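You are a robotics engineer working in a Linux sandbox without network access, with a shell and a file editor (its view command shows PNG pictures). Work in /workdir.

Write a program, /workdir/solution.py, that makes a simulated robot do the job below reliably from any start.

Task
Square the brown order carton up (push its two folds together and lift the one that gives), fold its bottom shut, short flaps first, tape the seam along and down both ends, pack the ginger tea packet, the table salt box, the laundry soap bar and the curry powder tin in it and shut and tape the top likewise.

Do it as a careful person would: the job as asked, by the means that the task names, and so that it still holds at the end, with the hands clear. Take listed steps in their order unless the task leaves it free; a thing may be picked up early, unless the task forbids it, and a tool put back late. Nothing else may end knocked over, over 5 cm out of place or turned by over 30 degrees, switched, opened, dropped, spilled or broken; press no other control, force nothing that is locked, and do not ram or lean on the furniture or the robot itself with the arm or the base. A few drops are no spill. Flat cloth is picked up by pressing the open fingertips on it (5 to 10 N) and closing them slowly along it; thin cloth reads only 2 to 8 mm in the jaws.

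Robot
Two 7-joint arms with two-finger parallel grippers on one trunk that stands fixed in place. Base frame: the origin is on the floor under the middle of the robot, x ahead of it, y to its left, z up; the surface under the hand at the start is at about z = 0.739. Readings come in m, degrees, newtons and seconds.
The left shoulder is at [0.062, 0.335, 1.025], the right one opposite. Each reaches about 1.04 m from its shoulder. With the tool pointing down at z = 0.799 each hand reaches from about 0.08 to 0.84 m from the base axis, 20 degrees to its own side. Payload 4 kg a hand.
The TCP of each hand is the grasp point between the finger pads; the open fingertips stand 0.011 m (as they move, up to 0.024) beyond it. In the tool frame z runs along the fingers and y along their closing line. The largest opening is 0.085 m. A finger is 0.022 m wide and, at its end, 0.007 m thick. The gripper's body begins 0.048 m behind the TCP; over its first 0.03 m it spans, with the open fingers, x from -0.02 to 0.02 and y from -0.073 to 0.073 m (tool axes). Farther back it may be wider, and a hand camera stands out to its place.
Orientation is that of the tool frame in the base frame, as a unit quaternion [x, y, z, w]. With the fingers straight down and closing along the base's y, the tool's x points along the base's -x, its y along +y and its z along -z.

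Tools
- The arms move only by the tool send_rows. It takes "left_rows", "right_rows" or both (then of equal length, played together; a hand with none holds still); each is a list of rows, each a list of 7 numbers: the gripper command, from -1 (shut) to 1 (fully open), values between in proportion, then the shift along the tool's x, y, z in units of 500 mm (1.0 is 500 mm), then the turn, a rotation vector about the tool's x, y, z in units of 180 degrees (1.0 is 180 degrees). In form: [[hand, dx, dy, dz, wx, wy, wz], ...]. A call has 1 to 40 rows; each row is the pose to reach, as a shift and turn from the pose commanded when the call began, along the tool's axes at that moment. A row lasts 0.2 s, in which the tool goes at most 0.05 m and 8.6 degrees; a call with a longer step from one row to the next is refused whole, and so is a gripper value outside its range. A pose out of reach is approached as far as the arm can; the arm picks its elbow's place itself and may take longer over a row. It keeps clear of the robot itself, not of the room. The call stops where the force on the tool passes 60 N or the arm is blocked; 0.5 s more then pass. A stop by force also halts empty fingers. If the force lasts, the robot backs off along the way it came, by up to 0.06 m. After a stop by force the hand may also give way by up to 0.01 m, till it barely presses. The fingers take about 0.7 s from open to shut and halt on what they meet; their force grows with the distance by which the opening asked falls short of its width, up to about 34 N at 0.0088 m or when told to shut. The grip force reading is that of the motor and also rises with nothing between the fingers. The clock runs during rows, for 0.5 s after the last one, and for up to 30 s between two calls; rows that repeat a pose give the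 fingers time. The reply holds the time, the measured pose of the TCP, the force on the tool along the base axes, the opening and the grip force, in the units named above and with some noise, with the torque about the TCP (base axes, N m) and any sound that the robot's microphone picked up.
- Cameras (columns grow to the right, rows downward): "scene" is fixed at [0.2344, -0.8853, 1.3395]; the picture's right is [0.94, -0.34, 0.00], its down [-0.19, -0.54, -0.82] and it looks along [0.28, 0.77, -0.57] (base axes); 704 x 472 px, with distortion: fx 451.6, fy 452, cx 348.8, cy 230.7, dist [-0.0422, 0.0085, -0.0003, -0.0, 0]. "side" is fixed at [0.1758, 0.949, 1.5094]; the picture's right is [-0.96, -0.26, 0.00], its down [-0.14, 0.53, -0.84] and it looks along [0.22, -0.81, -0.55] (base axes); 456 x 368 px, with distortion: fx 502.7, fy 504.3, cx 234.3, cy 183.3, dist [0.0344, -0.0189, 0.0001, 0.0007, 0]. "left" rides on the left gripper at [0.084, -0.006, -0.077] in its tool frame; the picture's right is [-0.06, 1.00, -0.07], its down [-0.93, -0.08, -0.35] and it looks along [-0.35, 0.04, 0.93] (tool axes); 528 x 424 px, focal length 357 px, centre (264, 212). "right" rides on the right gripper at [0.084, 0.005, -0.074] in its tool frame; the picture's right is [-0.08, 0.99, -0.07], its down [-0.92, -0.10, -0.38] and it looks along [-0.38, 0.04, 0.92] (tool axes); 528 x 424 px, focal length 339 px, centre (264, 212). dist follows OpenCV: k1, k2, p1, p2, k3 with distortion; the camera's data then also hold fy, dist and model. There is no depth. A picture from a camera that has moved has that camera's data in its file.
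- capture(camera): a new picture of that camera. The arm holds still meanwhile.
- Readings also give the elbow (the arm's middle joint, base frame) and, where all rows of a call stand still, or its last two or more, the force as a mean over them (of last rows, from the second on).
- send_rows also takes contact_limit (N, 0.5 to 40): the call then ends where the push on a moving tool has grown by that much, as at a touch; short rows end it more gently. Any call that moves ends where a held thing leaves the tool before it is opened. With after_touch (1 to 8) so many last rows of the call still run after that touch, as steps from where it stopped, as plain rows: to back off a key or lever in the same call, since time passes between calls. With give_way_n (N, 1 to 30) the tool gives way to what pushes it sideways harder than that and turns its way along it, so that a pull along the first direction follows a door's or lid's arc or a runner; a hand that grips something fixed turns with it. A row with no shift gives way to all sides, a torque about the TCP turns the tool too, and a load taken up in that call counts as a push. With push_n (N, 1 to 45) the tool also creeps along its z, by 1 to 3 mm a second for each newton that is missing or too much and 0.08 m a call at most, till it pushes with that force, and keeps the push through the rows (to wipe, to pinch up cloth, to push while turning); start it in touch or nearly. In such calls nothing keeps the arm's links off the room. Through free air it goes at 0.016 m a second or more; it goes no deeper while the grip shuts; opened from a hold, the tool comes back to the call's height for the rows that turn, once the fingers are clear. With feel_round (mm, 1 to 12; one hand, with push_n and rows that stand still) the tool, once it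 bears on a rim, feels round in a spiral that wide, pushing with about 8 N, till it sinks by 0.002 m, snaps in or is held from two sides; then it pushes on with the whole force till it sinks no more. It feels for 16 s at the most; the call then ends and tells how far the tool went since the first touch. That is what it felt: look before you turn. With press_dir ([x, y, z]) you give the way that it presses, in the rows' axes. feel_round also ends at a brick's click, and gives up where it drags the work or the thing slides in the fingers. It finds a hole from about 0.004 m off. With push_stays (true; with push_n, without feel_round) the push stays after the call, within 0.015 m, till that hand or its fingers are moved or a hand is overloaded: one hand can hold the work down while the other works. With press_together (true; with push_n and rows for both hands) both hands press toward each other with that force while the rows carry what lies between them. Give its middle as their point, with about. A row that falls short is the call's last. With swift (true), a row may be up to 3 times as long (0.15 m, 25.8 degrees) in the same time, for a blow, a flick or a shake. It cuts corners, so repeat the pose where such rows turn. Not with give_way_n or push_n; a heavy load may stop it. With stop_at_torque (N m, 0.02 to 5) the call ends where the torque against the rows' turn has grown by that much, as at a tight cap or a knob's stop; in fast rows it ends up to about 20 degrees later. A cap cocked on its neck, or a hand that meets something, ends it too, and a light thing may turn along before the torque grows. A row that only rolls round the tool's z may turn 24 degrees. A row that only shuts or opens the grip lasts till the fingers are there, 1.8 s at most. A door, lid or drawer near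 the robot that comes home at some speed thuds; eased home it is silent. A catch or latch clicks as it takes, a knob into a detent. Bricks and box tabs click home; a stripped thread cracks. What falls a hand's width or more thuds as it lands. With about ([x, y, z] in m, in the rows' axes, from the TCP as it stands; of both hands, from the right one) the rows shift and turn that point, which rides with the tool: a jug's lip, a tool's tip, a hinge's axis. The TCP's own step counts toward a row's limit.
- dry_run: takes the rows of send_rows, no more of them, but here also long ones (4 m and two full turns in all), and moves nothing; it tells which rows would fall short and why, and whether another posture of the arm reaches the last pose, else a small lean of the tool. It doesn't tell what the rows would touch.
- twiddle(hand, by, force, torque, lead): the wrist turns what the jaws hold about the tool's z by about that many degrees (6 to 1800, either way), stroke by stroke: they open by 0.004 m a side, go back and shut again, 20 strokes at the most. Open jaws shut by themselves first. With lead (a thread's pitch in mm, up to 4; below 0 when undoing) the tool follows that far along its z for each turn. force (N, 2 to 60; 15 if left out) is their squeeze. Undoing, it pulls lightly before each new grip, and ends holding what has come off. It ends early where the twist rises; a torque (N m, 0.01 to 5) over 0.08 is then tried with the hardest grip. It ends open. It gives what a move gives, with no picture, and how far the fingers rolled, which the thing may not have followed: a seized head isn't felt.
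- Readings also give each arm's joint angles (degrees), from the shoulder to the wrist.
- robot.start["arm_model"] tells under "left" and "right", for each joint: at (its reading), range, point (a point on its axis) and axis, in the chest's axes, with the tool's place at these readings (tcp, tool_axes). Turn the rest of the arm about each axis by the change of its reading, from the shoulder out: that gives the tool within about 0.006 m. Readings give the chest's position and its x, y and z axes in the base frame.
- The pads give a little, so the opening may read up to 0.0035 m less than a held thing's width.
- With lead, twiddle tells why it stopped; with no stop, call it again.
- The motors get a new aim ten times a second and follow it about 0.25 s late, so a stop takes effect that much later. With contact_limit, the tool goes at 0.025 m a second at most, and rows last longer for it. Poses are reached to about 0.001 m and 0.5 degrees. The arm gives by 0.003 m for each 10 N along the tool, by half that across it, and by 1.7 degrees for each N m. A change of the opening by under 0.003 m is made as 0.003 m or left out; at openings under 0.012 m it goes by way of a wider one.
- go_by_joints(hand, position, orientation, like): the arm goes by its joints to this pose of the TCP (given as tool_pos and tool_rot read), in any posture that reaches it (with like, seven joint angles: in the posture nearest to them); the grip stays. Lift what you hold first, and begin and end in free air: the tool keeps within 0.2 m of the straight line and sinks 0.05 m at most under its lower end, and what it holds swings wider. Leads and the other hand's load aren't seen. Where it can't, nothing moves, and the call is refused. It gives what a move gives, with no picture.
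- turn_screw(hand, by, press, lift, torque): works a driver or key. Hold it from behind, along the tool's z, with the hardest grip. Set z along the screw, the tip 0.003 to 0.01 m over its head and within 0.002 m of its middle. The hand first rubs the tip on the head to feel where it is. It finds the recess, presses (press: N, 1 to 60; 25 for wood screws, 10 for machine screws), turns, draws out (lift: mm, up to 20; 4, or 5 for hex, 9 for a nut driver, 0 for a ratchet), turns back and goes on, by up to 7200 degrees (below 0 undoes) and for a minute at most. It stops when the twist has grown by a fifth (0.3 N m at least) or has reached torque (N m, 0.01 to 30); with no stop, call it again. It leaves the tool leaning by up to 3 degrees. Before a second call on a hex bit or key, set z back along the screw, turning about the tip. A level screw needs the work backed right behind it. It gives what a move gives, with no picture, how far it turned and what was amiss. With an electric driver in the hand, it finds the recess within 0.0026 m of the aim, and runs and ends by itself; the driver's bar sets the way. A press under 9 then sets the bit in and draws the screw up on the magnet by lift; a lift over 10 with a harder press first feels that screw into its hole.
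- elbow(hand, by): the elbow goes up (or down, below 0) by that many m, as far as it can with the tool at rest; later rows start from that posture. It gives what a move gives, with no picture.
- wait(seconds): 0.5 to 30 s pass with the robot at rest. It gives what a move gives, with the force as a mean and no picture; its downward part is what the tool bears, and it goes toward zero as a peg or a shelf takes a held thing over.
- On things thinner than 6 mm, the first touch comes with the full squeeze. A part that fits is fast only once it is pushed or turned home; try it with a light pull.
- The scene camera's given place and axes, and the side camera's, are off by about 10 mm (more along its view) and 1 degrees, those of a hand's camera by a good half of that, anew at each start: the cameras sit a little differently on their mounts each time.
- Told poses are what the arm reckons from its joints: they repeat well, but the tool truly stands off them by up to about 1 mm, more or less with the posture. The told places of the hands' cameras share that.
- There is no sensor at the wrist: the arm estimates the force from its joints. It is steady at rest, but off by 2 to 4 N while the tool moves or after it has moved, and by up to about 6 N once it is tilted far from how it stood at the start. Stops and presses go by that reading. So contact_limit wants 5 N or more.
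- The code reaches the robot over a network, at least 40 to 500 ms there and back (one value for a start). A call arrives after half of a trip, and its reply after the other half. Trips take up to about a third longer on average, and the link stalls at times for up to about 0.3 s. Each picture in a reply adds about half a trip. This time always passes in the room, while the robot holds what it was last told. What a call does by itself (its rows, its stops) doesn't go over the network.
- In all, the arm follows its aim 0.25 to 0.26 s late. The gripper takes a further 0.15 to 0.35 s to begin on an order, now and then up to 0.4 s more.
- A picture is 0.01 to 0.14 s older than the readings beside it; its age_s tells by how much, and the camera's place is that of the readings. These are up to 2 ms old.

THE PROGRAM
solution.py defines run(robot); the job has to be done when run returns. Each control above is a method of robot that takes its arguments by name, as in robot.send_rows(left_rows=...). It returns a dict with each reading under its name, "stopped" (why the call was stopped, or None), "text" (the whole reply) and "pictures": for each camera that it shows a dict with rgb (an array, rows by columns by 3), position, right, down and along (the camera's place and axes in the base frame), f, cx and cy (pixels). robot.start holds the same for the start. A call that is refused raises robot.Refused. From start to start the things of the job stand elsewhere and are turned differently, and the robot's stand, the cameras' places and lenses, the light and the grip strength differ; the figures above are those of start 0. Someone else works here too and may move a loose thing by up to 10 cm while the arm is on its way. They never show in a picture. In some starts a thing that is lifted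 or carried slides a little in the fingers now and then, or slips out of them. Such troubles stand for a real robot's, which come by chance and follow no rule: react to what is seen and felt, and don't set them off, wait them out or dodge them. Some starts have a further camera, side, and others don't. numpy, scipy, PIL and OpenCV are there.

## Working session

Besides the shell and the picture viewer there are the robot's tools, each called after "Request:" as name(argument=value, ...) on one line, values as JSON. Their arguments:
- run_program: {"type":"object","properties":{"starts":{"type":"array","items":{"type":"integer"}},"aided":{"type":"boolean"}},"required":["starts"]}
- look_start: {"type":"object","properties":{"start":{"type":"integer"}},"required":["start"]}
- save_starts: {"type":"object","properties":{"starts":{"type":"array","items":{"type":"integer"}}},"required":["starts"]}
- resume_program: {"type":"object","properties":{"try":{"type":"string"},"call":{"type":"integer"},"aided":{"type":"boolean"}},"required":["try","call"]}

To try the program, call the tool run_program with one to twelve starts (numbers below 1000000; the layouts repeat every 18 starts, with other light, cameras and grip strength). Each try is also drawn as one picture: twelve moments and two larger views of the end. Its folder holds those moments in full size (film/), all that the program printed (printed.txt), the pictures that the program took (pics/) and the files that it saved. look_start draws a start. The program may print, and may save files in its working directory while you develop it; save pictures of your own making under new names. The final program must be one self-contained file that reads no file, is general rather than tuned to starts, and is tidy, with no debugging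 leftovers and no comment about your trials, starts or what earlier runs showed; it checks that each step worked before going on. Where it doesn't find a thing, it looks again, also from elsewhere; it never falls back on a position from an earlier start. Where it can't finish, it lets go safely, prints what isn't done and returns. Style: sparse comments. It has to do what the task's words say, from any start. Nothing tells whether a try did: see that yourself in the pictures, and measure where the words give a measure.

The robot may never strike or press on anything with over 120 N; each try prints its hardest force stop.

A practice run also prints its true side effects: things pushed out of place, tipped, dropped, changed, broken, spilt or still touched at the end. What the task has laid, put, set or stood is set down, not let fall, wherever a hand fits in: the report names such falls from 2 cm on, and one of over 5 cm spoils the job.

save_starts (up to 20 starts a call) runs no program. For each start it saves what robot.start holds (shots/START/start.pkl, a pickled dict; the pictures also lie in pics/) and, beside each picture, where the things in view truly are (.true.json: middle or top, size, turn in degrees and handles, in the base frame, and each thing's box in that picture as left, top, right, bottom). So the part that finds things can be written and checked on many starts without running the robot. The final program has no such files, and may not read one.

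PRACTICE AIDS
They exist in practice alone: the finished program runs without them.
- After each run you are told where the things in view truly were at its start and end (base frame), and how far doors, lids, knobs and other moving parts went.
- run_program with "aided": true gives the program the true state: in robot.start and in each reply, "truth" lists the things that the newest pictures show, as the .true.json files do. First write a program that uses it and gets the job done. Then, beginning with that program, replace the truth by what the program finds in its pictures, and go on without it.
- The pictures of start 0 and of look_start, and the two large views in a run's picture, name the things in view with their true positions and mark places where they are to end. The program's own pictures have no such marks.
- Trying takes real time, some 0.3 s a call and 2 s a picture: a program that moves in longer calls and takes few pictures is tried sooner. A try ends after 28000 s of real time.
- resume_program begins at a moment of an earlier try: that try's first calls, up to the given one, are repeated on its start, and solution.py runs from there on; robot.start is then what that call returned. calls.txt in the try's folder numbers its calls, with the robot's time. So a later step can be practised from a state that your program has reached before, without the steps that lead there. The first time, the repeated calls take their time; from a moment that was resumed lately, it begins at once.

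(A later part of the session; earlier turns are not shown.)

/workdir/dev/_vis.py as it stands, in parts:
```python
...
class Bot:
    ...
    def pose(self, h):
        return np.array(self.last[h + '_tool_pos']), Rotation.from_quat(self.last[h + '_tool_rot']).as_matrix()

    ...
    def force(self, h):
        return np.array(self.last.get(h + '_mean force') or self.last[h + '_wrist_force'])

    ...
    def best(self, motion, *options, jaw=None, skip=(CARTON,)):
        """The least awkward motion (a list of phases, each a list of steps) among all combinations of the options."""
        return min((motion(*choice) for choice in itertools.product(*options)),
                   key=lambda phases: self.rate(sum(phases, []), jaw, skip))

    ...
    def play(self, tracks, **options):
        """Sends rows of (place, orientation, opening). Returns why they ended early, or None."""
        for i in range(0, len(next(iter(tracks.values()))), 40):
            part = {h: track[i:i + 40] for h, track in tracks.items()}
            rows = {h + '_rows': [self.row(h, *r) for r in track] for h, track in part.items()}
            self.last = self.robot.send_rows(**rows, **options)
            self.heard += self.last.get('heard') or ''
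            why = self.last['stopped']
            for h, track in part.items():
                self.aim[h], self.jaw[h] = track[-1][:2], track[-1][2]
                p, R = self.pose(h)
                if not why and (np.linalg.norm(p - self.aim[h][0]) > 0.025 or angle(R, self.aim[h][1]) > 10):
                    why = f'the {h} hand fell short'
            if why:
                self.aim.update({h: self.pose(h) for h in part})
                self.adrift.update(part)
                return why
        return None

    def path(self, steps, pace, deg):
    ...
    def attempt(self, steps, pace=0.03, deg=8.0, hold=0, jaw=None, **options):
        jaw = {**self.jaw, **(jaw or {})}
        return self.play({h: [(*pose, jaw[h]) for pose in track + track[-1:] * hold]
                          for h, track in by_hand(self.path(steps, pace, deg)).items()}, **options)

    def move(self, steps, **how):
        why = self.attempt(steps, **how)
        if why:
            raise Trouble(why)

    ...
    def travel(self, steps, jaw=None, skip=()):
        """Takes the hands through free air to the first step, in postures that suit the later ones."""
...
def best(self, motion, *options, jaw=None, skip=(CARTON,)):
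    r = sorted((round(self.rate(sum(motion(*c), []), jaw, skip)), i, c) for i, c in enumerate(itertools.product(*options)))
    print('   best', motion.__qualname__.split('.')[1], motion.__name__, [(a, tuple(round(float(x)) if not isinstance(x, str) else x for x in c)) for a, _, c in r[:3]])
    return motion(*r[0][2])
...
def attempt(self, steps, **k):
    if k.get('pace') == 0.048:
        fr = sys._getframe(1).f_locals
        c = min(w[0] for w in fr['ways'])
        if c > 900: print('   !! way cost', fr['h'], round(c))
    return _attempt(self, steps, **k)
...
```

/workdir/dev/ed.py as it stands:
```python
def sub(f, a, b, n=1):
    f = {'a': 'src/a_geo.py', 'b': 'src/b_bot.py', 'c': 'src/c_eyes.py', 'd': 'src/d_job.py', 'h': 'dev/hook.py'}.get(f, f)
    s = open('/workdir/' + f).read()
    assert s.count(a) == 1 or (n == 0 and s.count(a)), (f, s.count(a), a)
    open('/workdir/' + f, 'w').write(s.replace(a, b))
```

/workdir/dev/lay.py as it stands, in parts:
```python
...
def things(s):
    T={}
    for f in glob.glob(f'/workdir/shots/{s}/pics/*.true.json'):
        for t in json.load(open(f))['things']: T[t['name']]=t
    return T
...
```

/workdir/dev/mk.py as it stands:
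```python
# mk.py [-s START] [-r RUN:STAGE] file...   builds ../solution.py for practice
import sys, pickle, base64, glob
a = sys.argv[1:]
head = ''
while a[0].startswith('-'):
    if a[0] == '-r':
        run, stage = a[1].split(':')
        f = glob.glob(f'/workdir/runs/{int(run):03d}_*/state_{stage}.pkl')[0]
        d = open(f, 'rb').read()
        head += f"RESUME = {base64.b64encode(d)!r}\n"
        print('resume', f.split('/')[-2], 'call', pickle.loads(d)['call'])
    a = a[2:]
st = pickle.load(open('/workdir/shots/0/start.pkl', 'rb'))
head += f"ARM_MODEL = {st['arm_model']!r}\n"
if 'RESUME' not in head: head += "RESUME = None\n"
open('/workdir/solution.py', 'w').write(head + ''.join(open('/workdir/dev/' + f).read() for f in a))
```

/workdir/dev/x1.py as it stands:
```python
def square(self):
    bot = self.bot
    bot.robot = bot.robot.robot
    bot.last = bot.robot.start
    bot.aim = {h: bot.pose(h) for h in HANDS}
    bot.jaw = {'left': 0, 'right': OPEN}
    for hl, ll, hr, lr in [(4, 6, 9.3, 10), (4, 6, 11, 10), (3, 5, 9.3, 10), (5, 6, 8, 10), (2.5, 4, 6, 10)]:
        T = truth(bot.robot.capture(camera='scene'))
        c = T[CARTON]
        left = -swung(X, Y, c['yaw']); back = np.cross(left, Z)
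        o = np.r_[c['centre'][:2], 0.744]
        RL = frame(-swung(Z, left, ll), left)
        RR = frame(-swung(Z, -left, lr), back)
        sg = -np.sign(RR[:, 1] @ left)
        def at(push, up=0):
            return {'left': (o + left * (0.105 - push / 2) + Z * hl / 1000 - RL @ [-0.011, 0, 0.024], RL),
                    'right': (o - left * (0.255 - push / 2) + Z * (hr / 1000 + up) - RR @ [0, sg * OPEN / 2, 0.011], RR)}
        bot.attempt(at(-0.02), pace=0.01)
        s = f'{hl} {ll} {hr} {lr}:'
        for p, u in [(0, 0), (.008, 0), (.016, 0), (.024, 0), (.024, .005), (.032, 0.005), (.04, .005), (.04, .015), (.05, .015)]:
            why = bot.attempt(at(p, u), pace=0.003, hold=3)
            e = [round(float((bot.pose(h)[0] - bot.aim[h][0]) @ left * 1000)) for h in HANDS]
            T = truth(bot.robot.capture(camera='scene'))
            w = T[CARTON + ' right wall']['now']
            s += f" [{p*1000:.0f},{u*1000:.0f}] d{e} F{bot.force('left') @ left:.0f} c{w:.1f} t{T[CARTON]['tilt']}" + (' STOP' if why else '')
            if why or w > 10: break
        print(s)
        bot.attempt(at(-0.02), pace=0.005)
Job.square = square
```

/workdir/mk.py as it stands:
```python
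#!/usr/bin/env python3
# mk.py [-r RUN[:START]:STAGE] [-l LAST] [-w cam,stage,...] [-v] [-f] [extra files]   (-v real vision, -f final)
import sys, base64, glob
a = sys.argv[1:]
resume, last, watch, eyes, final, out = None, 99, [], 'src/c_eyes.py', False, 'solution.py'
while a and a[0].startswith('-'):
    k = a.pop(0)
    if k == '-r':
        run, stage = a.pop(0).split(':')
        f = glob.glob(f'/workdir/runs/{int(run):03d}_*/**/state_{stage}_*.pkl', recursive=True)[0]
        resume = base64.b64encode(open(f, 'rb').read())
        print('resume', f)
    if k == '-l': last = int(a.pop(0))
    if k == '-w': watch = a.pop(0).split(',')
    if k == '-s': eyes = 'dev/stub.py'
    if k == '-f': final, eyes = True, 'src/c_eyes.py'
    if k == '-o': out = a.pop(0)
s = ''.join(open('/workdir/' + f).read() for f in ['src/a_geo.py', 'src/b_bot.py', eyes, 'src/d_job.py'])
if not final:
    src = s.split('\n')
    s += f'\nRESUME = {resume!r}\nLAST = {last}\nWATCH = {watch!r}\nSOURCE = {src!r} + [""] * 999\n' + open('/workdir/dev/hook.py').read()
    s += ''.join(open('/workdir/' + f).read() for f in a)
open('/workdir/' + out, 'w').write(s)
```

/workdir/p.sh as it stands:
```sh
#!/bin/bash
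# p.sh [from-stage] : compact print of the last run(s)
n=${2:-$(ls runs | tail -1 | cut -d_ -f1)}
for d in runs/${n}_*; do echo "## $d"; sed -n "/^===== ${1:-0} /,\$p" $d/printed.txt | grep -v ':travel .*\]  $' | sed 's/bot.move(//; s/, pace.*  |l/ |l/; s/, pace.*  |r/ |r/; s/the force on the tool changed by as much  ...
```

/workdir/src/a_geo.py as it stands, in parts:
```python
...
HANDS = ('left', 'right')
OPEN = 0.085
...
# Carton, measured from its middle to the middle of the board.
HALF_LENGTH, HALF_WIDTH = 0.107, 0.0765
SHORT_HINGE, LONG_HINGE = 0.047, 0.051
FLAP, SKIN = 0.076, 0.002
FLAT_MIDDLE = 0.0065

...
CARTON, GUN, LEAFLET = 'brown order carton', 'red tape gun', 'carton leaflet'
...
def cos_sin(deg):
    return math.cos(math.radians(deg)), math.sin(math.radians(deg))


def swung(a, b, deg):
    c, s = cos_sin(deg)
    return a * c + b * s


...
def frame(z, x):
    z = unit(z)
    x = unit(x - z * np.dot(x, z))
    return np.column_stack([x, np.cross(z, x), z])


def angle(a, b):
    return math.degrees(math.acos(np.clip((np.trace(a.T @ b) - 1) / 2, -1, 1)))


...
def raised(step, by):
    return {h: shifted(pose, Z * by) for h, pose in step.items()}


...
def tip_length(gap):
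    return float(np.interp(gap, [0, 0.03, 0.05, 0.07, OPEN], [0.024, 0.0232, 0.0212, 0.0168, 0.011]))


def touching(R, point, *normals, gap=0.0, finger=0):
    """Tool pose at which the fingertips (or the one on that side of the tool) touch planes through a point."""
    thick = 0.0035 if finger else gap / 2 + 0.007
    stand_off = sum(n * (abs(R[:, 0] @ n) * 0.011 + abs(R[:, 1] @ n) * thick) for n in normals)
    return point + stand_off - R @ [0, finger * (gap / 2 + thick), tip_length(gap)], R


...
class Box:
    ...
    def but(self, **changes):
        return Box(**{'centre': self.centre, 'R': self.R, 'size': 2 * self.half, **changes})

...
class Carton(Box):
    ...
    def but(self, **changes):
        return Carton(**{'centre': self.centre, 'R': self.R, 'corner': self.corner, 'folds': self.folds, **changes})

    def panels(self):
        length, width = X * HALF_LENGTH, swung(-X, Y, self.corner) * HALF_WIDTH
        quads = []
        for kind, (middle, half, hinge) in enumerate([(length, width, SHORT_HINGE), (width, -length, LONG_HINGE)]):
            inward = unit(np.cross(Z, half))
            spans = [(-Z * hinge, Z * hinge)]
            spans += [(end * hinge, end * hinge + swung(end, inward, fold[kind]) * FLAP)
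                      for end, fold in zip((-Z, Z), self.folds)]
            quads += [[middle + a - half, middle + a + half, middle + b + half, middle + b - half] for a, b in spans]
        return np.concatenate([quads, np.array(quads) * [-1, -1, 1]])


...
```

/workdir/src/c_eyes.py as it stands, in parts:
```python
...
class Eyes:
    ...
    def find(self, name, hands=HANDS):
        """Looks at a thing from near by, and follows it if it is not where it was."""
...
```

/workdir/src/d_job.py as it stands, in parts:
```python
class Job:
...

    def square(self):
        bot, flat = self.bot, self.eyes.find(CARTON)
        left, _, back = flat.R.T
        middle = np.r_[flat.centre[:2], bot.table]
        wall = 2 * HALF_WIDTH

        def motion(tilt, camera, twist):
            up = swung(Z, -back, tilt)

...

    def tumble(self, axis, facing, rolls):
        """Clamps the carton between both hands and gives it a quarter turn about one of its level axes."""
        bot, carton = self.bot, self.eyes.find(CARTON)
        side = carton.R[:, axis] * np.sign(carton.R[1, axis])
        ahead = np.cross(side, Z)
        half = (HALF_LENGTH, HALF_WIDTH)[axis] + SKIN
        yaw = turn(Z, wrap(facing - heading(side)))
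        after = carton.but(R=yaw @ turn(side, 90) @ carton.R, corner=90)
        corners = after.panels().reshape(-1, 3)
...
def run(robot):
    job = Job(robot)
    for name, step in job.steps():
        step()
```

Request:
resume_program(try="028_start17", call=29, aided=true)

```text
start 17: the program ran to its end; ended at 170 s after 88 calls; force stops 0; side effects: none; picture: runs/030_start17/film.png
truly, at the start (base frame, m): brown order carton middle [0.515, 0.007, 0.746], turned -71.0 degrees; ginger tea packet middle [0.343, 0.229, 0.762], turned 49.0 degrees; brown order carton inside top [0.473, -0.008, 0.822], turned -71.0 degrees; table salt box middle [0.285, 0.405, 0.764], turned -116.0 degrees; laundry soap bar middle [0.591, 0.37, 0.761], turned 117.0 degrees; curry powder tin middle [0.476, 0.312, 0.765], turned -131.0 degrees; brown order carton back bottom flap middle [0.48, -0.164, 0.755], turned to 0.0 degrees (shut 90.0, open 0.0); brown order carton front bottom flap middle [0.431, -0.023, 0.746], turned to 0.0 degrees (shut 90.0, open 0.0); brown order carton left bottom flap middle [0.425, 0.007, 0.752], turned to 0.0 degrees (shut 90.0, open 0.0); brown order carton back wall middle [0.564, -0.135, 0.755], turned to 178.0 degrees (shut 90.0, open 0.0); brown order carton right bottom flap middle [0.494, -0.191, 0.748], turned to -0.0 degrees (shut 90.0, open 0.0); brown order carton left wall middle [0.505, 0.035, 0.752], turned to 2.0 degrees (shut 90.0, open 0.0); brown order carton right wall middle [0.574, -0.164, 0.748], turned to 2.0 degrees (shut 90.0, open 0.0); brown order carton back top flap middle [0.648, -0.106, 0.755], turned to 0.0 degrees (shut 90.0, open 0.0); brown order carton left top flap middle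 [0.585, 0.063, 0.752], turned to 0.0 degrees (shut 90.0, open 0.0); brown order carton front top flap middle [0.599, 0.036, 0.746], turned to 0.0 degrees (shut 90.0, open 0.0)
truly, at the end (base frame, m): brown order carton middle [0.52, -0.001, 0.746], turned -71.0 degrees; ginger tea packet middle [0.343, 0.229, 0.762], turned 49.0 degrees; brown order carton inside top [0.478, -0.016, 0.822], turned -71.0 degrees; table salt box middle [0.285, 0.405, 0.764], turned -116.0 degrees; laundry soap bar middle [0.591, 0.37, 0.761], turned 117.0 degrees; curry powder tin middle [0.476, 0.312, 0.765], turned -131.0 degrees; brown order carton right wall middle [0.578, -0.172, 0.748], turned to 2.0 degrees (shut 90.0, open 0.0); brown order carton back wall middle [0.569, -0.143, 0.755], turned to 178.0 degrees (shut 90.0, open 0.0); brown order carton right bottom flap middle [0.498, -0.199, 0.748], turned to -0.0 degrees (shut 90.0, open 0.0); brown order carton left wall middle [0.511, 0.027, 0.752], turned to 2.0 degrees (shut 90.0, open 0.0); brown order carton back top flap middle [0.653, -0.115, 0.755], turned to 0.0 degrees (shut 90.0, open 0.0); brown order carton back bottom flap middle [0.484, -0.172, 0.755], turned to 0.0 degrees (shut 90.0, open 0.0); brown order carton left bottom flap middle [0.43, 0.0, 0.752], turned to 0.0 degrees (shut 90.0, open 0.0); brown order carton left top flap middle [0.591, 0.055, 0.752], turned to 0.0 degrees (shut 90.0, open 0.0); brown order carton front bottom flap middle [0.436, -0.03, 0.746], turned to 0.0 degrees (shut 90.0, open 0.0); brown order carton front top flap middle [0.604, 0.027, 0.746], turned to 0.0 degrees (shut 90.0, open 0.0)
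truly, parts that move: brown order carton back bottom flap turns from 90 (shut) to 0 (open) degrees: 0 at the start, 0 to 0 on the way, 0 at the end; brown order carton front bottom flap turns from 90 (shut) to 0 (open) degrees: 0 at the start, 0 to 0 on the way, 0 at the end; brown order carton left bottom flap turns from 90 (shut) to 0 (open) degrees: 0 at the start, 0 to 0 on the way, 0 at the end; brown order carton back wall turns from 90 (shut) to 0 (open) degrees: 178 at the start, 170.5 to 178 on the way, 178 at the end; brown order carton right bottom flap turns from 90 (shut) to 0 (open) degrees: -0 at the start, -0 to -0 on the way, -0 at the end; brown order carton left wall turns from 90 (shut) to 0 (open) degrees: 2 at the start, 2 to 9.5 on the way, 2 at the end; brown order carton right wall turns from 90 (shut) to 0 (open) degrees: 2 at the start, 2 to 9.5 on the way, 2 at the end; brown order carton back top flap turns from 90 (shut) to 0 (open) degrees: 0 at the start, 0 to 0 on the way, 0 at the end
===== 2 square the carton up call 22 cpu 0
4 6 9.3 10: [0,0] d[0, 0] F0 c2.0 t0 [8,0] d[3, -4] F5 c2.0 t0 [16,0] d[6, -8] F11 c2.0 t0 [24,0] d[10, -12] F16 c2.0 t0 [24,5] d[10, -12] F16 c2.1 t1 [32,5] d[13, -16] F21 c5.0 t0 [40,5] d[16, -21] F27 c5.2 t0 [40,15] d[16, -20] F26 c9.0 t0 [50,15] d[20, -25] F33 c9.5 t0
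4 6 11 10: [0,0] d[0, 0] F1 c2.0 t0 [8,0] d[3, -4] F5 c2.0 t0 [16,0] d[6, -8] F10 c2.0 t0 [24,0] d[9, -12] F17 c2.0 t0 [24,5] d[9, -12] F17 c2.0 t1 [32,5] d[13, -16] F22 c2.0 t1 [40,5] d[16, -20] F28 c2.0 t1 [40,15] d[16, -20] F27 c2.0 t3 [50,15] d[0, 0] F34 c2.0 t3 STOP
3 5 9.3 10: [0,0] d[-1, 1] F33 c2.0 t0 [8,0] d[2, -3] F39 c2.0 t0 [16,0] d[6, -7] F43 c2.0 t0 [24,0] d[0, 0] F47 c2.0 t0 STOP
5 6 8 10: [0,0] d[0, 0] F1 c2.0 t0 [8,0] d[2, -4] F6 c2.0 t0 [16,0] d[6, -9] F12 c2.0 t0 [24,0] d[9, -13] F16 c2.3 t0 [24,5] d[9, -13] F16 c4.3 t0 [32,5] d[12, -17] F22 c4.3 t0 [40,5] d[16, -21] F28 c4.9 t0 [40,15] d[15, -20] F27 c8.9 t0 [50,15] d[0, 0] F33 c9.3 t0 STOP
2.5 4 6 10: [0,0] d[0, 2] F34 c2.0 t0 [8,0] d[3, -3] F41 c2.0 t0 [16,0] d[7, -7] F46 c2.0 t0 [24,0] d[9, -12] F50 c2.0 t0 [24,5] d[0, 0] F49 c3.3 t0 STOP
===== 3 end call 22 cpu 1
23 shot [0.52, -0.001, 0.746] y-71.0 t0
```

```bash
cd /workdir && python3 - <<'E'
import pickle,glob,numpy as np,collections
np.set_printoptions(precision=1,suppress=True,linewidth=200)
import sys; sys.path.insert(0,'dev')
from lay import things
acc=collections.defaultdict(lambda: collections.defaultdict(list))
for d in glob.glob('shots/*'):
    T=things(int(d.split('/')[1])); k='brown order carton'
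    if k+' right wall' not in T or k not in T: continue
    c=np.array(T[k]['centre']); u=np.array(T[k+' right wall']['centre'])-c; u[2]=0; u/=np.linalg.norm(u)
    R=np.array([u,np.cross([0,0,1],u),[0,0,1]]); c[2]-=.002
    for n,t in T.items():
        if n.startswith(k):
            for f in ('centre','pivot'):
                if f in t: acc[n][f].append(R@(t[f]-c)*1000)
            if 'size' in t: acc[n]['size'].append(np.array(t['size'])*1000)
            if 'foot_top_z' in t: acc[n]['ft'].append((np.array(t['foot_top_z'])-c[2])*1000)
for n in sorted(acc): print(n[19:],len(acc[n]['centre']),*[f'{f}{np.mean(v,0)}' for f,v in acc[n].items()])
print(T[k+' right wall'])
E
```

```text
 21 centre[0. 0. 2.] size[210. 101.   4.] ft[0.1 3.7]
back bottom flap 20 centre[150.  -89.   11.2] pivot[150.  -50.7  11.2]
back top flap 19 centre[150.1  88.8  11.2] pivot[150.   50.7  11.2]
back wall 21 centre[149.9  -0.1  11.1] pivot[254.9  -0.    9.1]
front bottom flap 17 centre[  0.2 -89.1   2. ] pivot[  0.  -50.8   2. ]
front top flap 19 centre[ 0.1 88.9  2. ] pivot[ 0.1 50.7  2. ]
inside 0 size[198. 138.] centrenan
left bottom flap 17 centre[-30.1 -85.    8.4] pivot[-30.1 -46.9   8.4]
left top flap 16 centre[-30.1  84.9   8.4] pivot[-30.   46.8   8.4]
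left wall 21 centre[-30.1  -0.    8.4] pivot[45.  -0.1  9.4]
right bottom flap 17 centre[180.  -84.8   4.6] pivot[180.2 -46.7   4.6]
right top flap 10 centre[179.8  84.8   4.2] pivot[179.8  46.8   4.2]
right wall 21 centre[180.3   0.    4.5] pivot[105.1  -0.2   3.7]
{'name': 'brown order carton right wall', 'centre': [0.34, -0.292, 0.743], 'moves': 'turns', 'axis': [-0.96, 0.29, 0.0], 'pivot': [0.362, -0.22, 0.743], 'now': 2.0, 'shut_open': [90.0, 0.0]}
numpy/_core/fromnumeric.py:3860: RuntimeWarning: Mean of empty slice.
  return _methods._mean(a, axis=axis, dtype=dtype,
numpy/_core/_methods.py:144: RuntimeWarning: invalid value encountered in scalar divide
  ret = ret.dtype.type(ret / rcount)
```

```bash
cd /workdir && python3 - <<'E'
exec(open('dev/ed.py').read())
sub('b',"""                if not why and (np.linalg.norm(p - self.aim[h][0]) > 0.025 or angle(R, self.aim[h][1]) > 10):""","""                give = 0.02 + 0.001 * np.linalg.norm(self.force(h))
                if not why and (np.linalg.norm(p - self.aim[h][0]) > give or angle(R, self.aim[h][1]) > 400 * give):""")
sub('dev/x1.py',"[(4, 6, 9.3, 10), (4, 6, 11, 10), (3, 5, 9.3, 10), (5, 6, 8, 10), (2.5, 4, 6, 10)]","[(5,6,8,10),(5,6,6.5,10),(5,6,5,10),(5,6,3,10),(5,6,9.5,10),(5,6,11,10),(3,6,7,10),(4,6,7,10),(6,6,7,10),(7,6,7,10),(5,11,7,10),(5,6,7,20),(2,3,3,3)]")
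sub('dev/x1.py',"[(0, 0), (.008, 0), (.016, 0), (.024, 0), (.024, .005), (.032, 0.005), (.04, .005), (.04, .015), (.05, .015)]","[(.01, 0), (.01, .02), (.016, .02), (.022, .02), (.03, 0.02), (.04, .02), (.05, .02), (.06, .02), (.07, .02)]")
sub('dev/x1.py',"""            s += f" [{p*1000:.0f},{u*1000:.0f}] d{e} F{bot.force('left') @ left:.0f} c{w:.1f} t{T[CARTON]['tilt']}" + (' STOP' if why else '')
            if why or w > 10: break
        print(s)
""","""            s += f" F{bot.force('left') @ left:.0f}:{w:.1f}" + (' STOP' if why else '')
            if why or w > 6: break
        print(s, e, [round(angle(bot.pose(h)[1], bot.aim[h][1]), 1) for h in HANDS], [round(1000 * (bot.pose(h)[0][2] - bot.aim[h][0][2]), 1) for h in HANDS])
        bot.attempt([at(0.01, 0.02), at(0.01)], pace=0.008)
""")
E
./mk.py -r 28:2 -l 2 dev/x1.py
```

```text
resume /workdir/runs/028_start17/state_2_22.pkl
```

Request:
resume_program(try="028_start17", call=29, aided=true)

```text
start 17: the program ran to its end; ended at 339 s after 229 calls; force stops 0; side effects: order carton back is still touched; order carton left is still touched; picture: runs/031_start17/film.png
truly, at the start (base frame, m): brown order carton middle [0.515, 0.007, 0.746], turned -71.0 degrees; ginger tea packet middle [0.343, 0.229, 0.762], turned 49.0 degrees; brown order carton inside top [0.473, -0.008, 0.822], turned -71.0 degrees; table salt box middle [0.285, 0.405, 0.764], turned -116.0 degrees; laundry soap bar middle [0.591, 0.37, 0.761], turned 117.0 degrees; curry powder tin middle [0.476, 0.312, 0.765], turned -131.0 degrees; brown order carton back bottom flap middle [0.48, -0.164, 0.755], turned to 0.0 degrees (shut 90.0, open 0.0); brown order carton front bottom flap middle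 [0.431, -0.023, 0.746], turned to 0.0 degrees (shut 90.0, open 0.0); brown order carton left bottom flap middle [0.425, 0.007, 0.752], turned to 0.0 degrees (shut 90.0, open 0.0); brown order carton back wall middle [0.564, -0.135, 0.755], turned to 178.0 degrees (shut 90.0, open 0.0); brown order carton right bottom flap middle [0.494, -0.191, 0.748], turned to -0.0 degrees (shut 90.0, open 0.0); brown order carton left wall middle [0.505, 0.035, 0.752], turned to 2.0 degrees (shut 90.0, open 0.0); brown order carton right wall middle [0.574, -0.164, 0.748], turned to 2.0 degrees (shut 90.0, open 0.0); brown order carton back top flap middle [0.648, -0.106, 0.755], turned to 0.0 degrees (shut 90.0, open 0.0); brown order carton left top flap middle [0.585, 0.063, 0.752], turned to 0.0 degrees (shut 90.0, open 0.0); brown order carton front top flap middle [0.599, 0.036, 0.746], turned to 0.0 degrees (shut 90.0, open 0.0)
truly, at the end (base frame, m): brown order carton middle [0.444, 0.207, 0.746], turned -70.0 degrees; ginger tea packet middle [0.322, 0.313, 0.762], turned 22.0 degrees; brown order carton inside top [0.402, 0.192, 0.822], turned -70.0 degrees; table salt box middle [0.285, 0.405, 0.764], turned -116.0 degrees; laundry soap bar middle [0.591, 0.37, 0.761], turned 117.0 degrees; curry powder tin middle [0.462, 0.361, 0.765], turned -133.0 degrees; brown order carton left wall middle [0.434, 0.236, 0.752], turned to 2.0 degrees (shut 90.0, open 0.0); brown order carton right wall middle [0.504, 0.038, 0.748], turned to 2.0 degrees (shut 90.0, open 0.0); brown order carton left top flap middle [0.514, 0.264, 0.752], turned to 0.0 degrees (shut 90.0, open 0.0); brown order carton left bottom flap middle [0.354, 0.207, 0.752], turned to -0.0 degrees (shut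 90.0, open 0.0); brown order carton back wall middle [0.494, 0.066, 0.755], turned to 178.0 degrees (shut 90.0, open 0.0); brown order carton right bottom flap middle [0.424, 0.009, 0.749], turned to 0.3 degrees (shut 90.0, open 0.0); brown order carton front top flap middle [0.527, 0.237, 0.746], turned to 0.1 degrees (shut 90.0, open 0.0); brown order carton front bottom flap middle [0.36, 0.178, 0.746], turned to 0.0 degrees (shut 90.0, open 0.0); brown order carton right top flap middle [0.584, 0.066, 0.749], turned to 0.3 degrees (shut 90.0, open 0.0); brown order carton back bottom flap middle [0.411, 0.036, 0.755], turned to 0.1 degrees (shut 90.0, open 0.0)
truly, parts that move: brown order carton back bottom flap turns from 90 (shut) to 0 (open) degrees: 0 at the start, 0 to 0.1 on the way, 0.1 at the end; brown order carton front bottom flap turns from 90 (shut) to 0 (open) degrees: 0 at the start, 0 to 0 on the way, 0 at the end; brown order carton left bottom flap turns from 90 (shut) to 0 (open) degrees: 0 at the start, 0 to 0 on the way, -0 at the end; brown order carton back wall turns from 90 (shut) to 0 (open) degrees: 178 at the start, 168.8 to 178 on the way, 178 at the end; brown order carton right bottom flap turns from 90 (shut) to 0 (open) degrees: -0 at the start, -0 to 0.3 on the way, 0.3 at the end; brown order carton left wall turns from 90 (shut) to 0 (open) degrees: 2 at the start, 2 to 11.3 on the way, 2 at the end; brown order carton right wall turns from 90 (shut) to 0 (open) degrees: 2 at the start, 2 to 11.2 on the way, 2 at the end; brown order carton back top flap turns from 90 (shut) to 0 (open) degrees: 0 at the start, 0 to 0.1 on the way, 0.1 at the end
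===== 2 square the carton up call 22 cpu 0
5 6 8 10: F7:2.0 F7:2.0 F12:2.1 F16:2.1 F20:10.9 [12, -14] [1.2, 1.2] [np.float64(0.6), np.float64(2.3)]
5 6 6.5 10: F8:2.0 F8:2.0 F11:2.1 F16:2.1 F20:10.7 [12, -14] [1.2, 1.4] [np.float64(0.5), np.float64(2.0)]
5 6 5 10: F7:2.0 F7:2.0 F11:2.1 F16:2.1 F21:2.1 F27:10.9 [16, -19] [1.7, 1.7] [np.float64(0.7), np.float64(2.7)]
5 6 3 10: F5:2.0 F6:2.0 F10:2.0 F14:2.0 F19:2.0 F27:2.0 F33:2.0 F40:2.0 F46:2.0 [30, -35] [3.4, 3.1] [np.float64(1.0), np.float64(2.3)]
5 6 9.5 10: F7:2.0 F7:2.0 F12:2.0 F16:2.1 F22:2.1 F28:11.2 [16, -19] [1.7, 1.7] [np.float64(0.5), np.float64(2.4)]
5 6 11 10: F7:2.0 F7:2.1 F9:2.1 F15:2.1 F21:2.1 F27:2.1 F34:2.1 F43:2.2 F44:2.2 STOP [0, 0] [0.0, 0.0] [np.float64(0.0), np.float64(0.0)]
3 6 7 10: F9:2.0 F8:2.0 F12:2.0 F15:10.8 [8, -10] [1.1, 0.7] [np.float64(0.2), np.float64(1.4)]
4 6 7 10: F11:2.0 F11:2.0 F15:2.0 F19:10.8 [8, -10] [1.1, 0.7] [np.float64(0.7), np.float64(1.6)]
6 6 7 10: F8:2.0 F7:2.0 F11:2.1 F15:10.5 [8, -10] [1.2, 0.7] [np.float64(-0.0), np.float64(1.2)]
7 6 7 10: F4:2.0 F5:2.0 F5:2.0 F4:2.1 F5:2.1 F5:2.0 F6:2.0 F8:2.0 F9:2.0 [2, -10] [0.5, 0.7] [np.float64(6.4), np.float64(0.4)]
5 11 7 10: F7:2.0 F7:2.0 F8:2.0 F7:2.0 F4:2.0 F6:2.0 F6:2.0 F4:2.0 F6:2.0 [2, 1] [0.5, 0.4] [np.float64(7.6), np.float64(0.3)]
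5 6 7 20: F6:2.0 F5:2.0 F6:2.0 F5:2.0 F4:2.0 F5:2.0 F5:2.0 F4:2.0 F6:2.0 [1, 1] [0.4, 0.5] [np.float64(6.0), np.float64(1.0)]
2 3 3 3: F7:2.0 F6:2.0 F9:2.0 F7:2.0 F7:2.0 F8:2.0 F8:2.0 F6:2.0 F9:2.0 [3, 0] [0.3, 0.3] [np.float64(7.8), np.float64(1.1)]
===== 3 end call 22 cpu 2
23 shot [0.444, 0.207, 0.746] y-70.0 t0
```

```bash
cd /workdir
python3 - <<'E'
exec(open('dev/ed.py').read())
sub('a',"""HALF_LENGTH, HALF_WIDTH = 0.107, 0.0765
SHORT_HINGE, LONG_HINGE = 0.047, 0.051
FLAP, SKIN = 0.076, 0.002
""","""HALF_LENGTH, HALF_WIDTH = 0.107, 0.077
SHORT_HINGE, LONG_HINGE = 0.0468, 0.0507
FLAP, SKIN = 0.075, 0.002
""")
sub('a',"length, width = X * HALF_LENGTH, swung(-X, Y, self.corner) * HALF_WIDTH","length, width = X * (HALF_LENGTH - SKIN), swung(-X, Y, self.corner) * (HALF_WIDTH - SKIN)")
sub('a',"            spans = [(-Z * hinge, Z * hinge)]\n","            middle = middle - inward * SKIN\n            spans = [(-Z * hinge, Z * hinge)]\n")
s=open('src/d_job.py').read()
a=s.index("    def square(self):"); b=s.index("    def tumble(")
s=s[:a]+'''    def square(self, higher=0.0):
        """The folds give only where the fingers' edges meet them at the height of the crease. Card springs back,
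        so the corner is taken well past square."""
        bot, flat = self.bot, self.eyes.find(CARTON)
        left, _, back = flat.R.T
        middle = np.r_[flat.centre[:2], bot.table]
        half, wall = HALF_LENGTH - SKIN, 2 * (HALF_WIDTH - SKIN)

        def at(tilt, camera, corner, squeeze=0.0, press=0.005, away=0.0):
            up = swung(Z, -back, tilt * min(1, (corner - 2) / 40))
            foot = middle + left * np.interp(corner, [30, 90], [wall / 2, 0])
            R = frame(-swung(up, left, np.interp(corner, [30, 95], [6, 35])), left)
            prop = foot + left * (half + 2 * SKIN * cos_sin(corner)[1] - squeeze + away) + Z * (0.0016 + away)
            edge = foot - left * (half - squeeze) + Z * (SKIN + higher) + swung(-left, Z, corner) * (wall - press)
            S = frame(-swung(up, -left, np.interp(corner, [30, 90], [10, 4])), back * camera)
            return {'left': touching(R, prop, left, Z),
                    'right': (edge - S @ [0, -np.sign(S[:, 1] @ left) * OPEN / 2, tip_length(OPEN)], S)}

        def motion(*style):
            ready = at(*style, 2, -0.008, 0)
            return ([raised(ready, 0.08)], [ready], [at(*style, 2, 0.005, 0)],
                    [at(*style, 30, squeeze, 0) for squeeze in np.arange(0.006, 0.035, 0.004)],
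                    [at(*style, corner) for corner in range(45, 101, 5)], [at(*style, 100, away=0.15)],
                    [at(*style, corner, away=0.15) for corner in range(104, 134, 4)],
                    [at(*style, corner, 0, 0.002, 0.15) for corner in range(124, 75, -8)] + [at(*style, 74, 0, -0.06, 0.15)])

        jaw = {'left': 0, 'right': OPEN}
        phases = above, ready, touch, pushes, lift, leave, crease, ease = bot.best(motion, (0, -12, 12, 24), (1, -1), jaw=jaw)
        bot.travel(sum(phases, []), jaw)
        bot.move(ready, pace=0.015)
        bot.move(touch, pace=0.003, hold=1)
        for push in pushes:
            bot.move(push, pace=0.01, hold=2)
            lag = sum((bot.pose(h)[0] - pushes[0][h][0]) @ swung(left, -Z, 12) * bot.arm[h].side for h in HANDS)
            print('lag', lag)
            if lag < 0.015 or bot.force('left') @ left > 38:
                break
        bot.move(lift, pace=0.01)
        bot.move(leave)
        bot.move(crease, pace=0.012, hold=14)
        bot.move(ease)
        self.things[CARTON] = flat.but(centre=middle + Z * (HALF_WIDTH + SKIN) - left * 0.016, corner=78)

'''+s[b:]
open('src/d_job.py','w').write(s)
E
./mk.py -r 28:2 -l 4 -w scene,square,tumble,line_up
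```

```text
resume /workdir/runs/028_start17/state_2_22.pkl
```

Request:
resume_program(try="028_start17", call=22, aided=true)

```text
start 17: the program ran to its end; ended at 184 s after 54 calls; force stops 0; side effects: none; picture: runs/032_start17/film.png
truly, at the start (base frame, m): brown order carton middle [0.515, 0.007, 0.746], turned -71.0 degrees; ginger tea packet middle [0.343, 0.229, 0.762], turned 49.0 degrees; brown order carton inside top [0.473, -0.008, 0.822], turned -71.0 degrees; table salt box middle [0.285, 0.405, 0.764], turned -116.0 degrees; laundry soap bar middle [0.591, 0.37, 0.761], turned 117.0 degrees; curry powder tin middle [0.476, 0.312, 0.765], turned -131.0 degrees; brown order carton back bottom flap middle [0.48, -0.164, 0.755], turned to 0.0 degrees (shut 90.0, open 0.0); brown order carton front bottom flap middle [0.431, -0.023, 0.746], turned to 0.0 degrees (shut 90.0, open 0.0); brown order carton left bottom flap middle [0.425, 0.007, 0.752], turned to 0.0 degrees (shut 90.0, open 0.0); brown order carton back wall middle [0.564, -0.135, 0.755], turned to 178.0 degrees (shut 90.0, open 0.0); brown order carton right bottom flap middle [0.494, -0.191, 0.748], turned to -0.0 degrees (shut 90.0, open 0.0); brown order carton left wall middle [0.505, 0.035, 0.752], turned to 2.0 degrees (shut 90.0, open 0.0); brown order carton right wall middle [0.574, -0.164, 0.748], turned to 2.0 degrees (shut 90.0, open 0.0); brown order carton back top flap middle [0.648, -0.106, 0.755], turned to 0.0 degrees (shut 90.0, open 0.0); brown order carton left top flap middle [0.585, 0.063, 0.752], turned to 0.0 degrees (shut 90.0, open 0.0); brown order carton front top flap middle [0.599, 0.036, 0.746], turned to 0.0 degrees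 (shut 90.0, open 0.0)
truly, at the end (base frame, m): brown order carton middle [0.491, -0.18, 0.87], turned 21.0 degrees; ginger tea packet middle [0.343, 0.229, 0.762], turned 49.0 degrees; brown order carton inside top [0.463, -0.108, 0.915], turned 21.0 degrees; table salt box middle [0.285, 0.405, 0.764], turned -116.0 degrees; laundry soap bar middle [0.591, 0.37, 0.761], turned 117.0 degrees; curry powder tin middle [0.476, 0.312, 0.765], turned -131.0 degrees; brown order carton right bottom flap middle [0.563, -0.069, 0.955], turned to 0.8 degrees (shut 90.0, open 0.0); brown order carton left bottom flap middle [0.364, -0.146, 0.955], turned to 0.6 degrees (shut 90.0, open 0.0); brown order carton front bottom flap middle [0.491, -0.18, 0.959], turned to 0.0 degrees (shut 90.0, open 0.0); brown order carton back bottom flap middle [0.437, -0.036, 0.959], turned to 0.0 degrees (shut 90.0, open 0.0); brown order carton right wall middle [0.563, -0.069, 0.87], turned to 89.2 degrees (shut 90.0, open 0.0); brown order carton left wall middle [0.364, -0.146, 0.87], turned to 89.2 degrees (shut 90.0, open 0.0); brown order carton back wall middle [0.437, -0.036, 0.87], turned to 90.8 degrees (shut 90.0, open 0.0); brown order carton right top flap middle [0.563, -0.069, 0.786], turned to -0.0 degrees (shut 90.0, open 0.0); brown order carton left top flap middle [0.364, -0.146, 0.786], turned to 0.0 degrees (shut 90.0, open 0.0); brown order carton front top flap middle [0.49, -0.179, 0.782], turned to 0.9 degrees (shut 90.0, open 0.0)
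truly, parts that move: brown order carton back bottom flap turns from 90 (shut) to 0 (open) degrees: 0 at the start, 0 to 0 on the way, 0 at the end; brown order carton front bottom flap turns from 90 (shut) to 0 (open) degrees: 0 at the start, 0 to 0 on the way, 0 at the end; brown order carton left bottom flap turns from 90 (shut) to 0 (open) degrees: 0 at the start, -0.7 to 1.1 on the way, 0.6 at the end; brown order carton back wall turns from 90 (shut) to 0 (open) degrees: 178 at the start, 45 to 178 on the way, 90.8 at the end; brown order carton right bottom flap turns from 90 (shut) to 0 (open) degrees: -0 at the start, -1.1 to 0.9 on the way, 0.8 at the end; brown order carton left wall turns from 90 (shut) to 0 (open) degrees: 2 at the start, 2 to 135 on the way, 89.2 at the end; brown order carton right wall turns from 90 (shut) to 0 (open) degrees: 2 at the start, 2 to 135 on the way, 89.2 at the end; brown order carton back top flap turns from 90 (shut) to 0 (open) degrees: 0 at the start, 0 to 0 on the way, -0 at the end
 ('right', -30, 55)), (1140, ('right', -30, 40)), (1216, ('right', -20, 40))]
47 116s tumble:travel   |r F[-3  1  0] gap85 g0 q[ -7  40  10  99 -63  61  -4]  
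48 124s tumble:travel   |l F[2 0 1] gap85 g0 q[-24  40 -39 123 -86  21 -30]  
49 125s tumble:bot.move(near)   |l F[ 2  2 -1] gap85 g0 |r F[-4  0 -1] gap85 g0  
50 shot rw:86 [0.541, -0.069, 0.746] y-71.0 t0
51 128s tumble:bot.move(close, pace=0.005, hold=2   |l F[-2  9  3] gap86 g0 |r F[ 1 -6 -1] gap85 g1  
52 shot rw:87 [0.543, -0.073, 0.746] y-71.0 t0
53 135s tumble:bot.move(carry, pace=0.015, deg=5)   |l F[-1  8 -1] gap85 g0 |r F[-2 -7  1] gap85 g1  
54 shot rw:86 [0.383, -0.103, 0.895] y-90.0 t90
55 138s tumble:bot.move(release, pace=0.005)   |l F[-1 -1  2] gap85 g0 |r F[-2 -2  0] gap85 g0  
56 shot rw:86 [0.381, -0.102, 0.87] y-90.0 t90
57 140s tumble:bot.move(leave)   |l F[-1  0 -1] gap85 g0 |r F[-2 -1 -1] gap85 g0  
58 shot rw:86 [0.381, -0.102, 0.87] y-90.0 t90
===== 4 line it up for the tape call 58 cpu 2
59 149s line_up:travel   |l F[1 2 0] gap85 g0 q[ -45   52 -100   82   12   80   69]  
60 150s line_up:travel   |l F[3 1 1] gap85 g0 q[ -32   49 -102   79   20   75   78]  
61 159s line_up:travel   |r F[-3 -2  0] gap85 g0 q[-59  45 -91  73   6  95 107]  
   find brown orde err [ 0.5  0.7 -0.1] dy0.4 corner 85.0 folds [ 0. -1.  0.  0.] | rw:86 [0.381, -0.102, 0.87] y-90.0 t90 moved [-2.  3.] 0 ['s0.89', 'f0.55']
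   best line_up motion [(0, ('left', -1, 0)), (68, ('left', 1, 0)), (68, ('left', 1, 15))]
   best line_up motion [(0, ('right', 1, 0)), (3, ('right', 1, 15)), (47, ('right', 1, -15))]
64 163s line_up:travel   |l F[-1  1  0] gap35 g0 q[  7  50 -82  66  50 100 110]  
65 169s line_up:travel   |r F[-1 -1 -2] gap35 g0 q[-12  19 -39  88  12  77 -32]  
66 171s line_up:bot.move(near, pace=0.015)   |l F[ 1 -1  0] gap35 g0 |r F[1 0 0] gap35 g0  
67 shot rw:86 [0.381, -0.102, 0.87] y-90.0 t90
68 173s line_up:bot.grip(left=0, right=0)   |l F[ 1 -2  0] gap4 g36 |r F[ 0  0 -1] gap4 g37  
69 shot rw:86 [0.381, -0.1, 0.871] y-90.0 t90
70 179s line_up:bot.move(carry, pace=0.015, deg=5)   |l F[-3 -1  1] gap4 g36 |r F[ 1  0 -1] gap4 g36  
71 shot rw:89 [0.488, -0.181, 0.871] y21.0 t90
72 181s line_up:bot.grip(**jaw)   |l F[0 0 0] gap35 g0 |r F[-1 -1 -2] gap35 g0  
73 shot rw:89 [0.491, -0.18, 0.87] y21.0 t90
74 183s line_up:bot.move(leave)   |l F[1 1 0] gap35 g0 |r F[ 0 -1 -2] gap35 g0  
75 shot rw:89 [0.491, -0.18, 0.87] y21.0 t90
===== 5 end call 75 cpu 3
76 shot rw:89 [0.491, -0.18, 0.87] y21.0 t90
```

```bash
cd /workdir && ./p.sh 2 | head -42
```

```text
## runs/032_start17
===== 2 square the carton up call 22 cpu 0
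   find brown orde err [-1.3  2.7  2. ] dy-0.0 corner 2.0 folds [0 0 0 0] | [0.515, 0.007, 0.746] y-71.0 t0 moved [-1.  4.] 0 ['s0.96', 'f0.46']
   best square motion [(6, (-12, 1)), (30, (0, 1)), (71, (-12, -1))]
29 78s square:ready |l F[1 1 0] gap0 g30 |r F[-1  1 -2] gap85 g0  
30 shot [0.515, 0.007, 0.746] y-71.0 t0
31 81s square:touch |l F[-1  7  1] gap0 g31 |r F[ 1 -7 -1] gap85 g0  
32 shot [0.515, 0.008, 0.746] y-71.0 t0
33 84s square:push |l F[-3  7  0] gap0 g31 |r F[ 3 -7  0] gap86 g0  
34 shot rw:31 [0.515, 0.007, 0.746] y-71.0 t0
lag 0.009353505333744487
35 88s square:lift |l F[ 0  4 -2] gap0 g30 |r F[-1 -2  5] gap86 g3  
36 shot rw:103 [0.542, -0.066, 0.747] y-71.0 t1
37 90s square:leave)   |l F[2 0 0] gap0 g30 |r F[1 0 3] gap86 g3  
38 shot rw:104 [0.542, -0.067, 0.746] y-71.0 t0
39 96s square:crease |l F[ 2  0 -1] gap0 g30 |r F[1 0 4] gap86 g1  
40 shot rw:135 [0.541, -0.067, 0.746] y-71.0 t0
41 99s square:ease)   |l F[1 1 1] gap0 g30 |r F[-1  0 -1] gap85 g0  
42 shot rw:86 [0.541, -0.069, 0.746] y-71.0 t0
===== 3 turn it bottom up call 42 cpu 1
   find brown orde err [-1.8 -2.4  0.3] dy-0.4 corner 86.6 folds [0. 0. 0. 0.] | rw:86 [0.541, -0.069, 0.746] y-71.0 t0 moved [-3.  3.] 0 ['s0.96', 'f0.63']
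   best tumble motion [(12, ('left', 0, 40)), (20, ('left', 0, 25)), (30, ('left', 0, 15))]
   best tumble motion [(311, ('right', -30, 55)), (1140, ('right', -30, 40)), (1216, ('right', -20, 40))]
49 125s tumble:near)   |l F[ 2  2 -1] gap85 g0 |r F[-4  0 -1] gap85 g0  
50 shot rw:86 [0.541, -0.069, 0.746] y-71.0 t0
51 128s tumble:close |l F[-2  9  3] gap86 g0 |r F[ 1 -6 -1] gap85 g1  
52 shot rw:87 [0.543, -0.073, 0.746] y-71.0 t0
53 135s tumble:carry |l F[-1  8 -1] gap85 g0 |r F[-2 -7  1] gap85 g1  
54 shot rw:86 [0.383, -0.103, 0.895] y-90.0 t90
55 138s tumble:release |l F[-1 -1  2] gap85 g0 |r F[-2 -2  0] gap85 g0  
56 shot rw:86 [0.381, -0.102, 0.87] y-90.0 t90
57 140s tumble:leave)   |l F[-1  0 -1] gap85 g0 |r F[-2 -1 -1] gap85 g0  
58 shot rw:86 [0.381, -0.102, 0.87] y-90.0 t90
===== 4 line it up for the tape call 58 cpu 2
   find brown orde err [ 0.5  0.7 -0.1] dy0.4 corner 85.0 folds [ 0. -1.  0.  0.] | rw:86 [0.381, -0.102, 0.87] y-90.0 t90 moved [-2.  3.] 0 ['s0.89', 'f0.55']
   best line_up motion [(0, ('left', -1, 0)), (68, ('left', 1, 0)), (68, ('left', 1, 15))]
   best line_up motion [(0, ('right', 1, 0)), (3, ('right', 1, 15)), (47, ('right', 1, -15))]
66 171s line_up:near |l F[ 1 -1  0] gap35 g0 |r F[1 0 0] gap35 g0  
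67 shot rw:86 [0.381, -0.102, 0.87] y-90.0 t90
68 173s line_up:bot.grip(left=0, right=0)   |l F[ 1 -2  0] gap4 g36 |r F[ 0  0 -1] gap4 g37  
69 shot rw:86 [0.381, -0.1, 0.871] y-90.0 t90
70 179s line_up:carry |l F[-3 -1  1] gap4 g36 |r F[ 1  0 -1] gap4 g36  
```

```bash
cd /workdir && cp -r runs/032_start17 keep/ && ./mk.py -r 32:5 -l 6 -w scene,shut,tape
```

```text
resume /workdir/runs/032_start17/state_5_75.pkl
```

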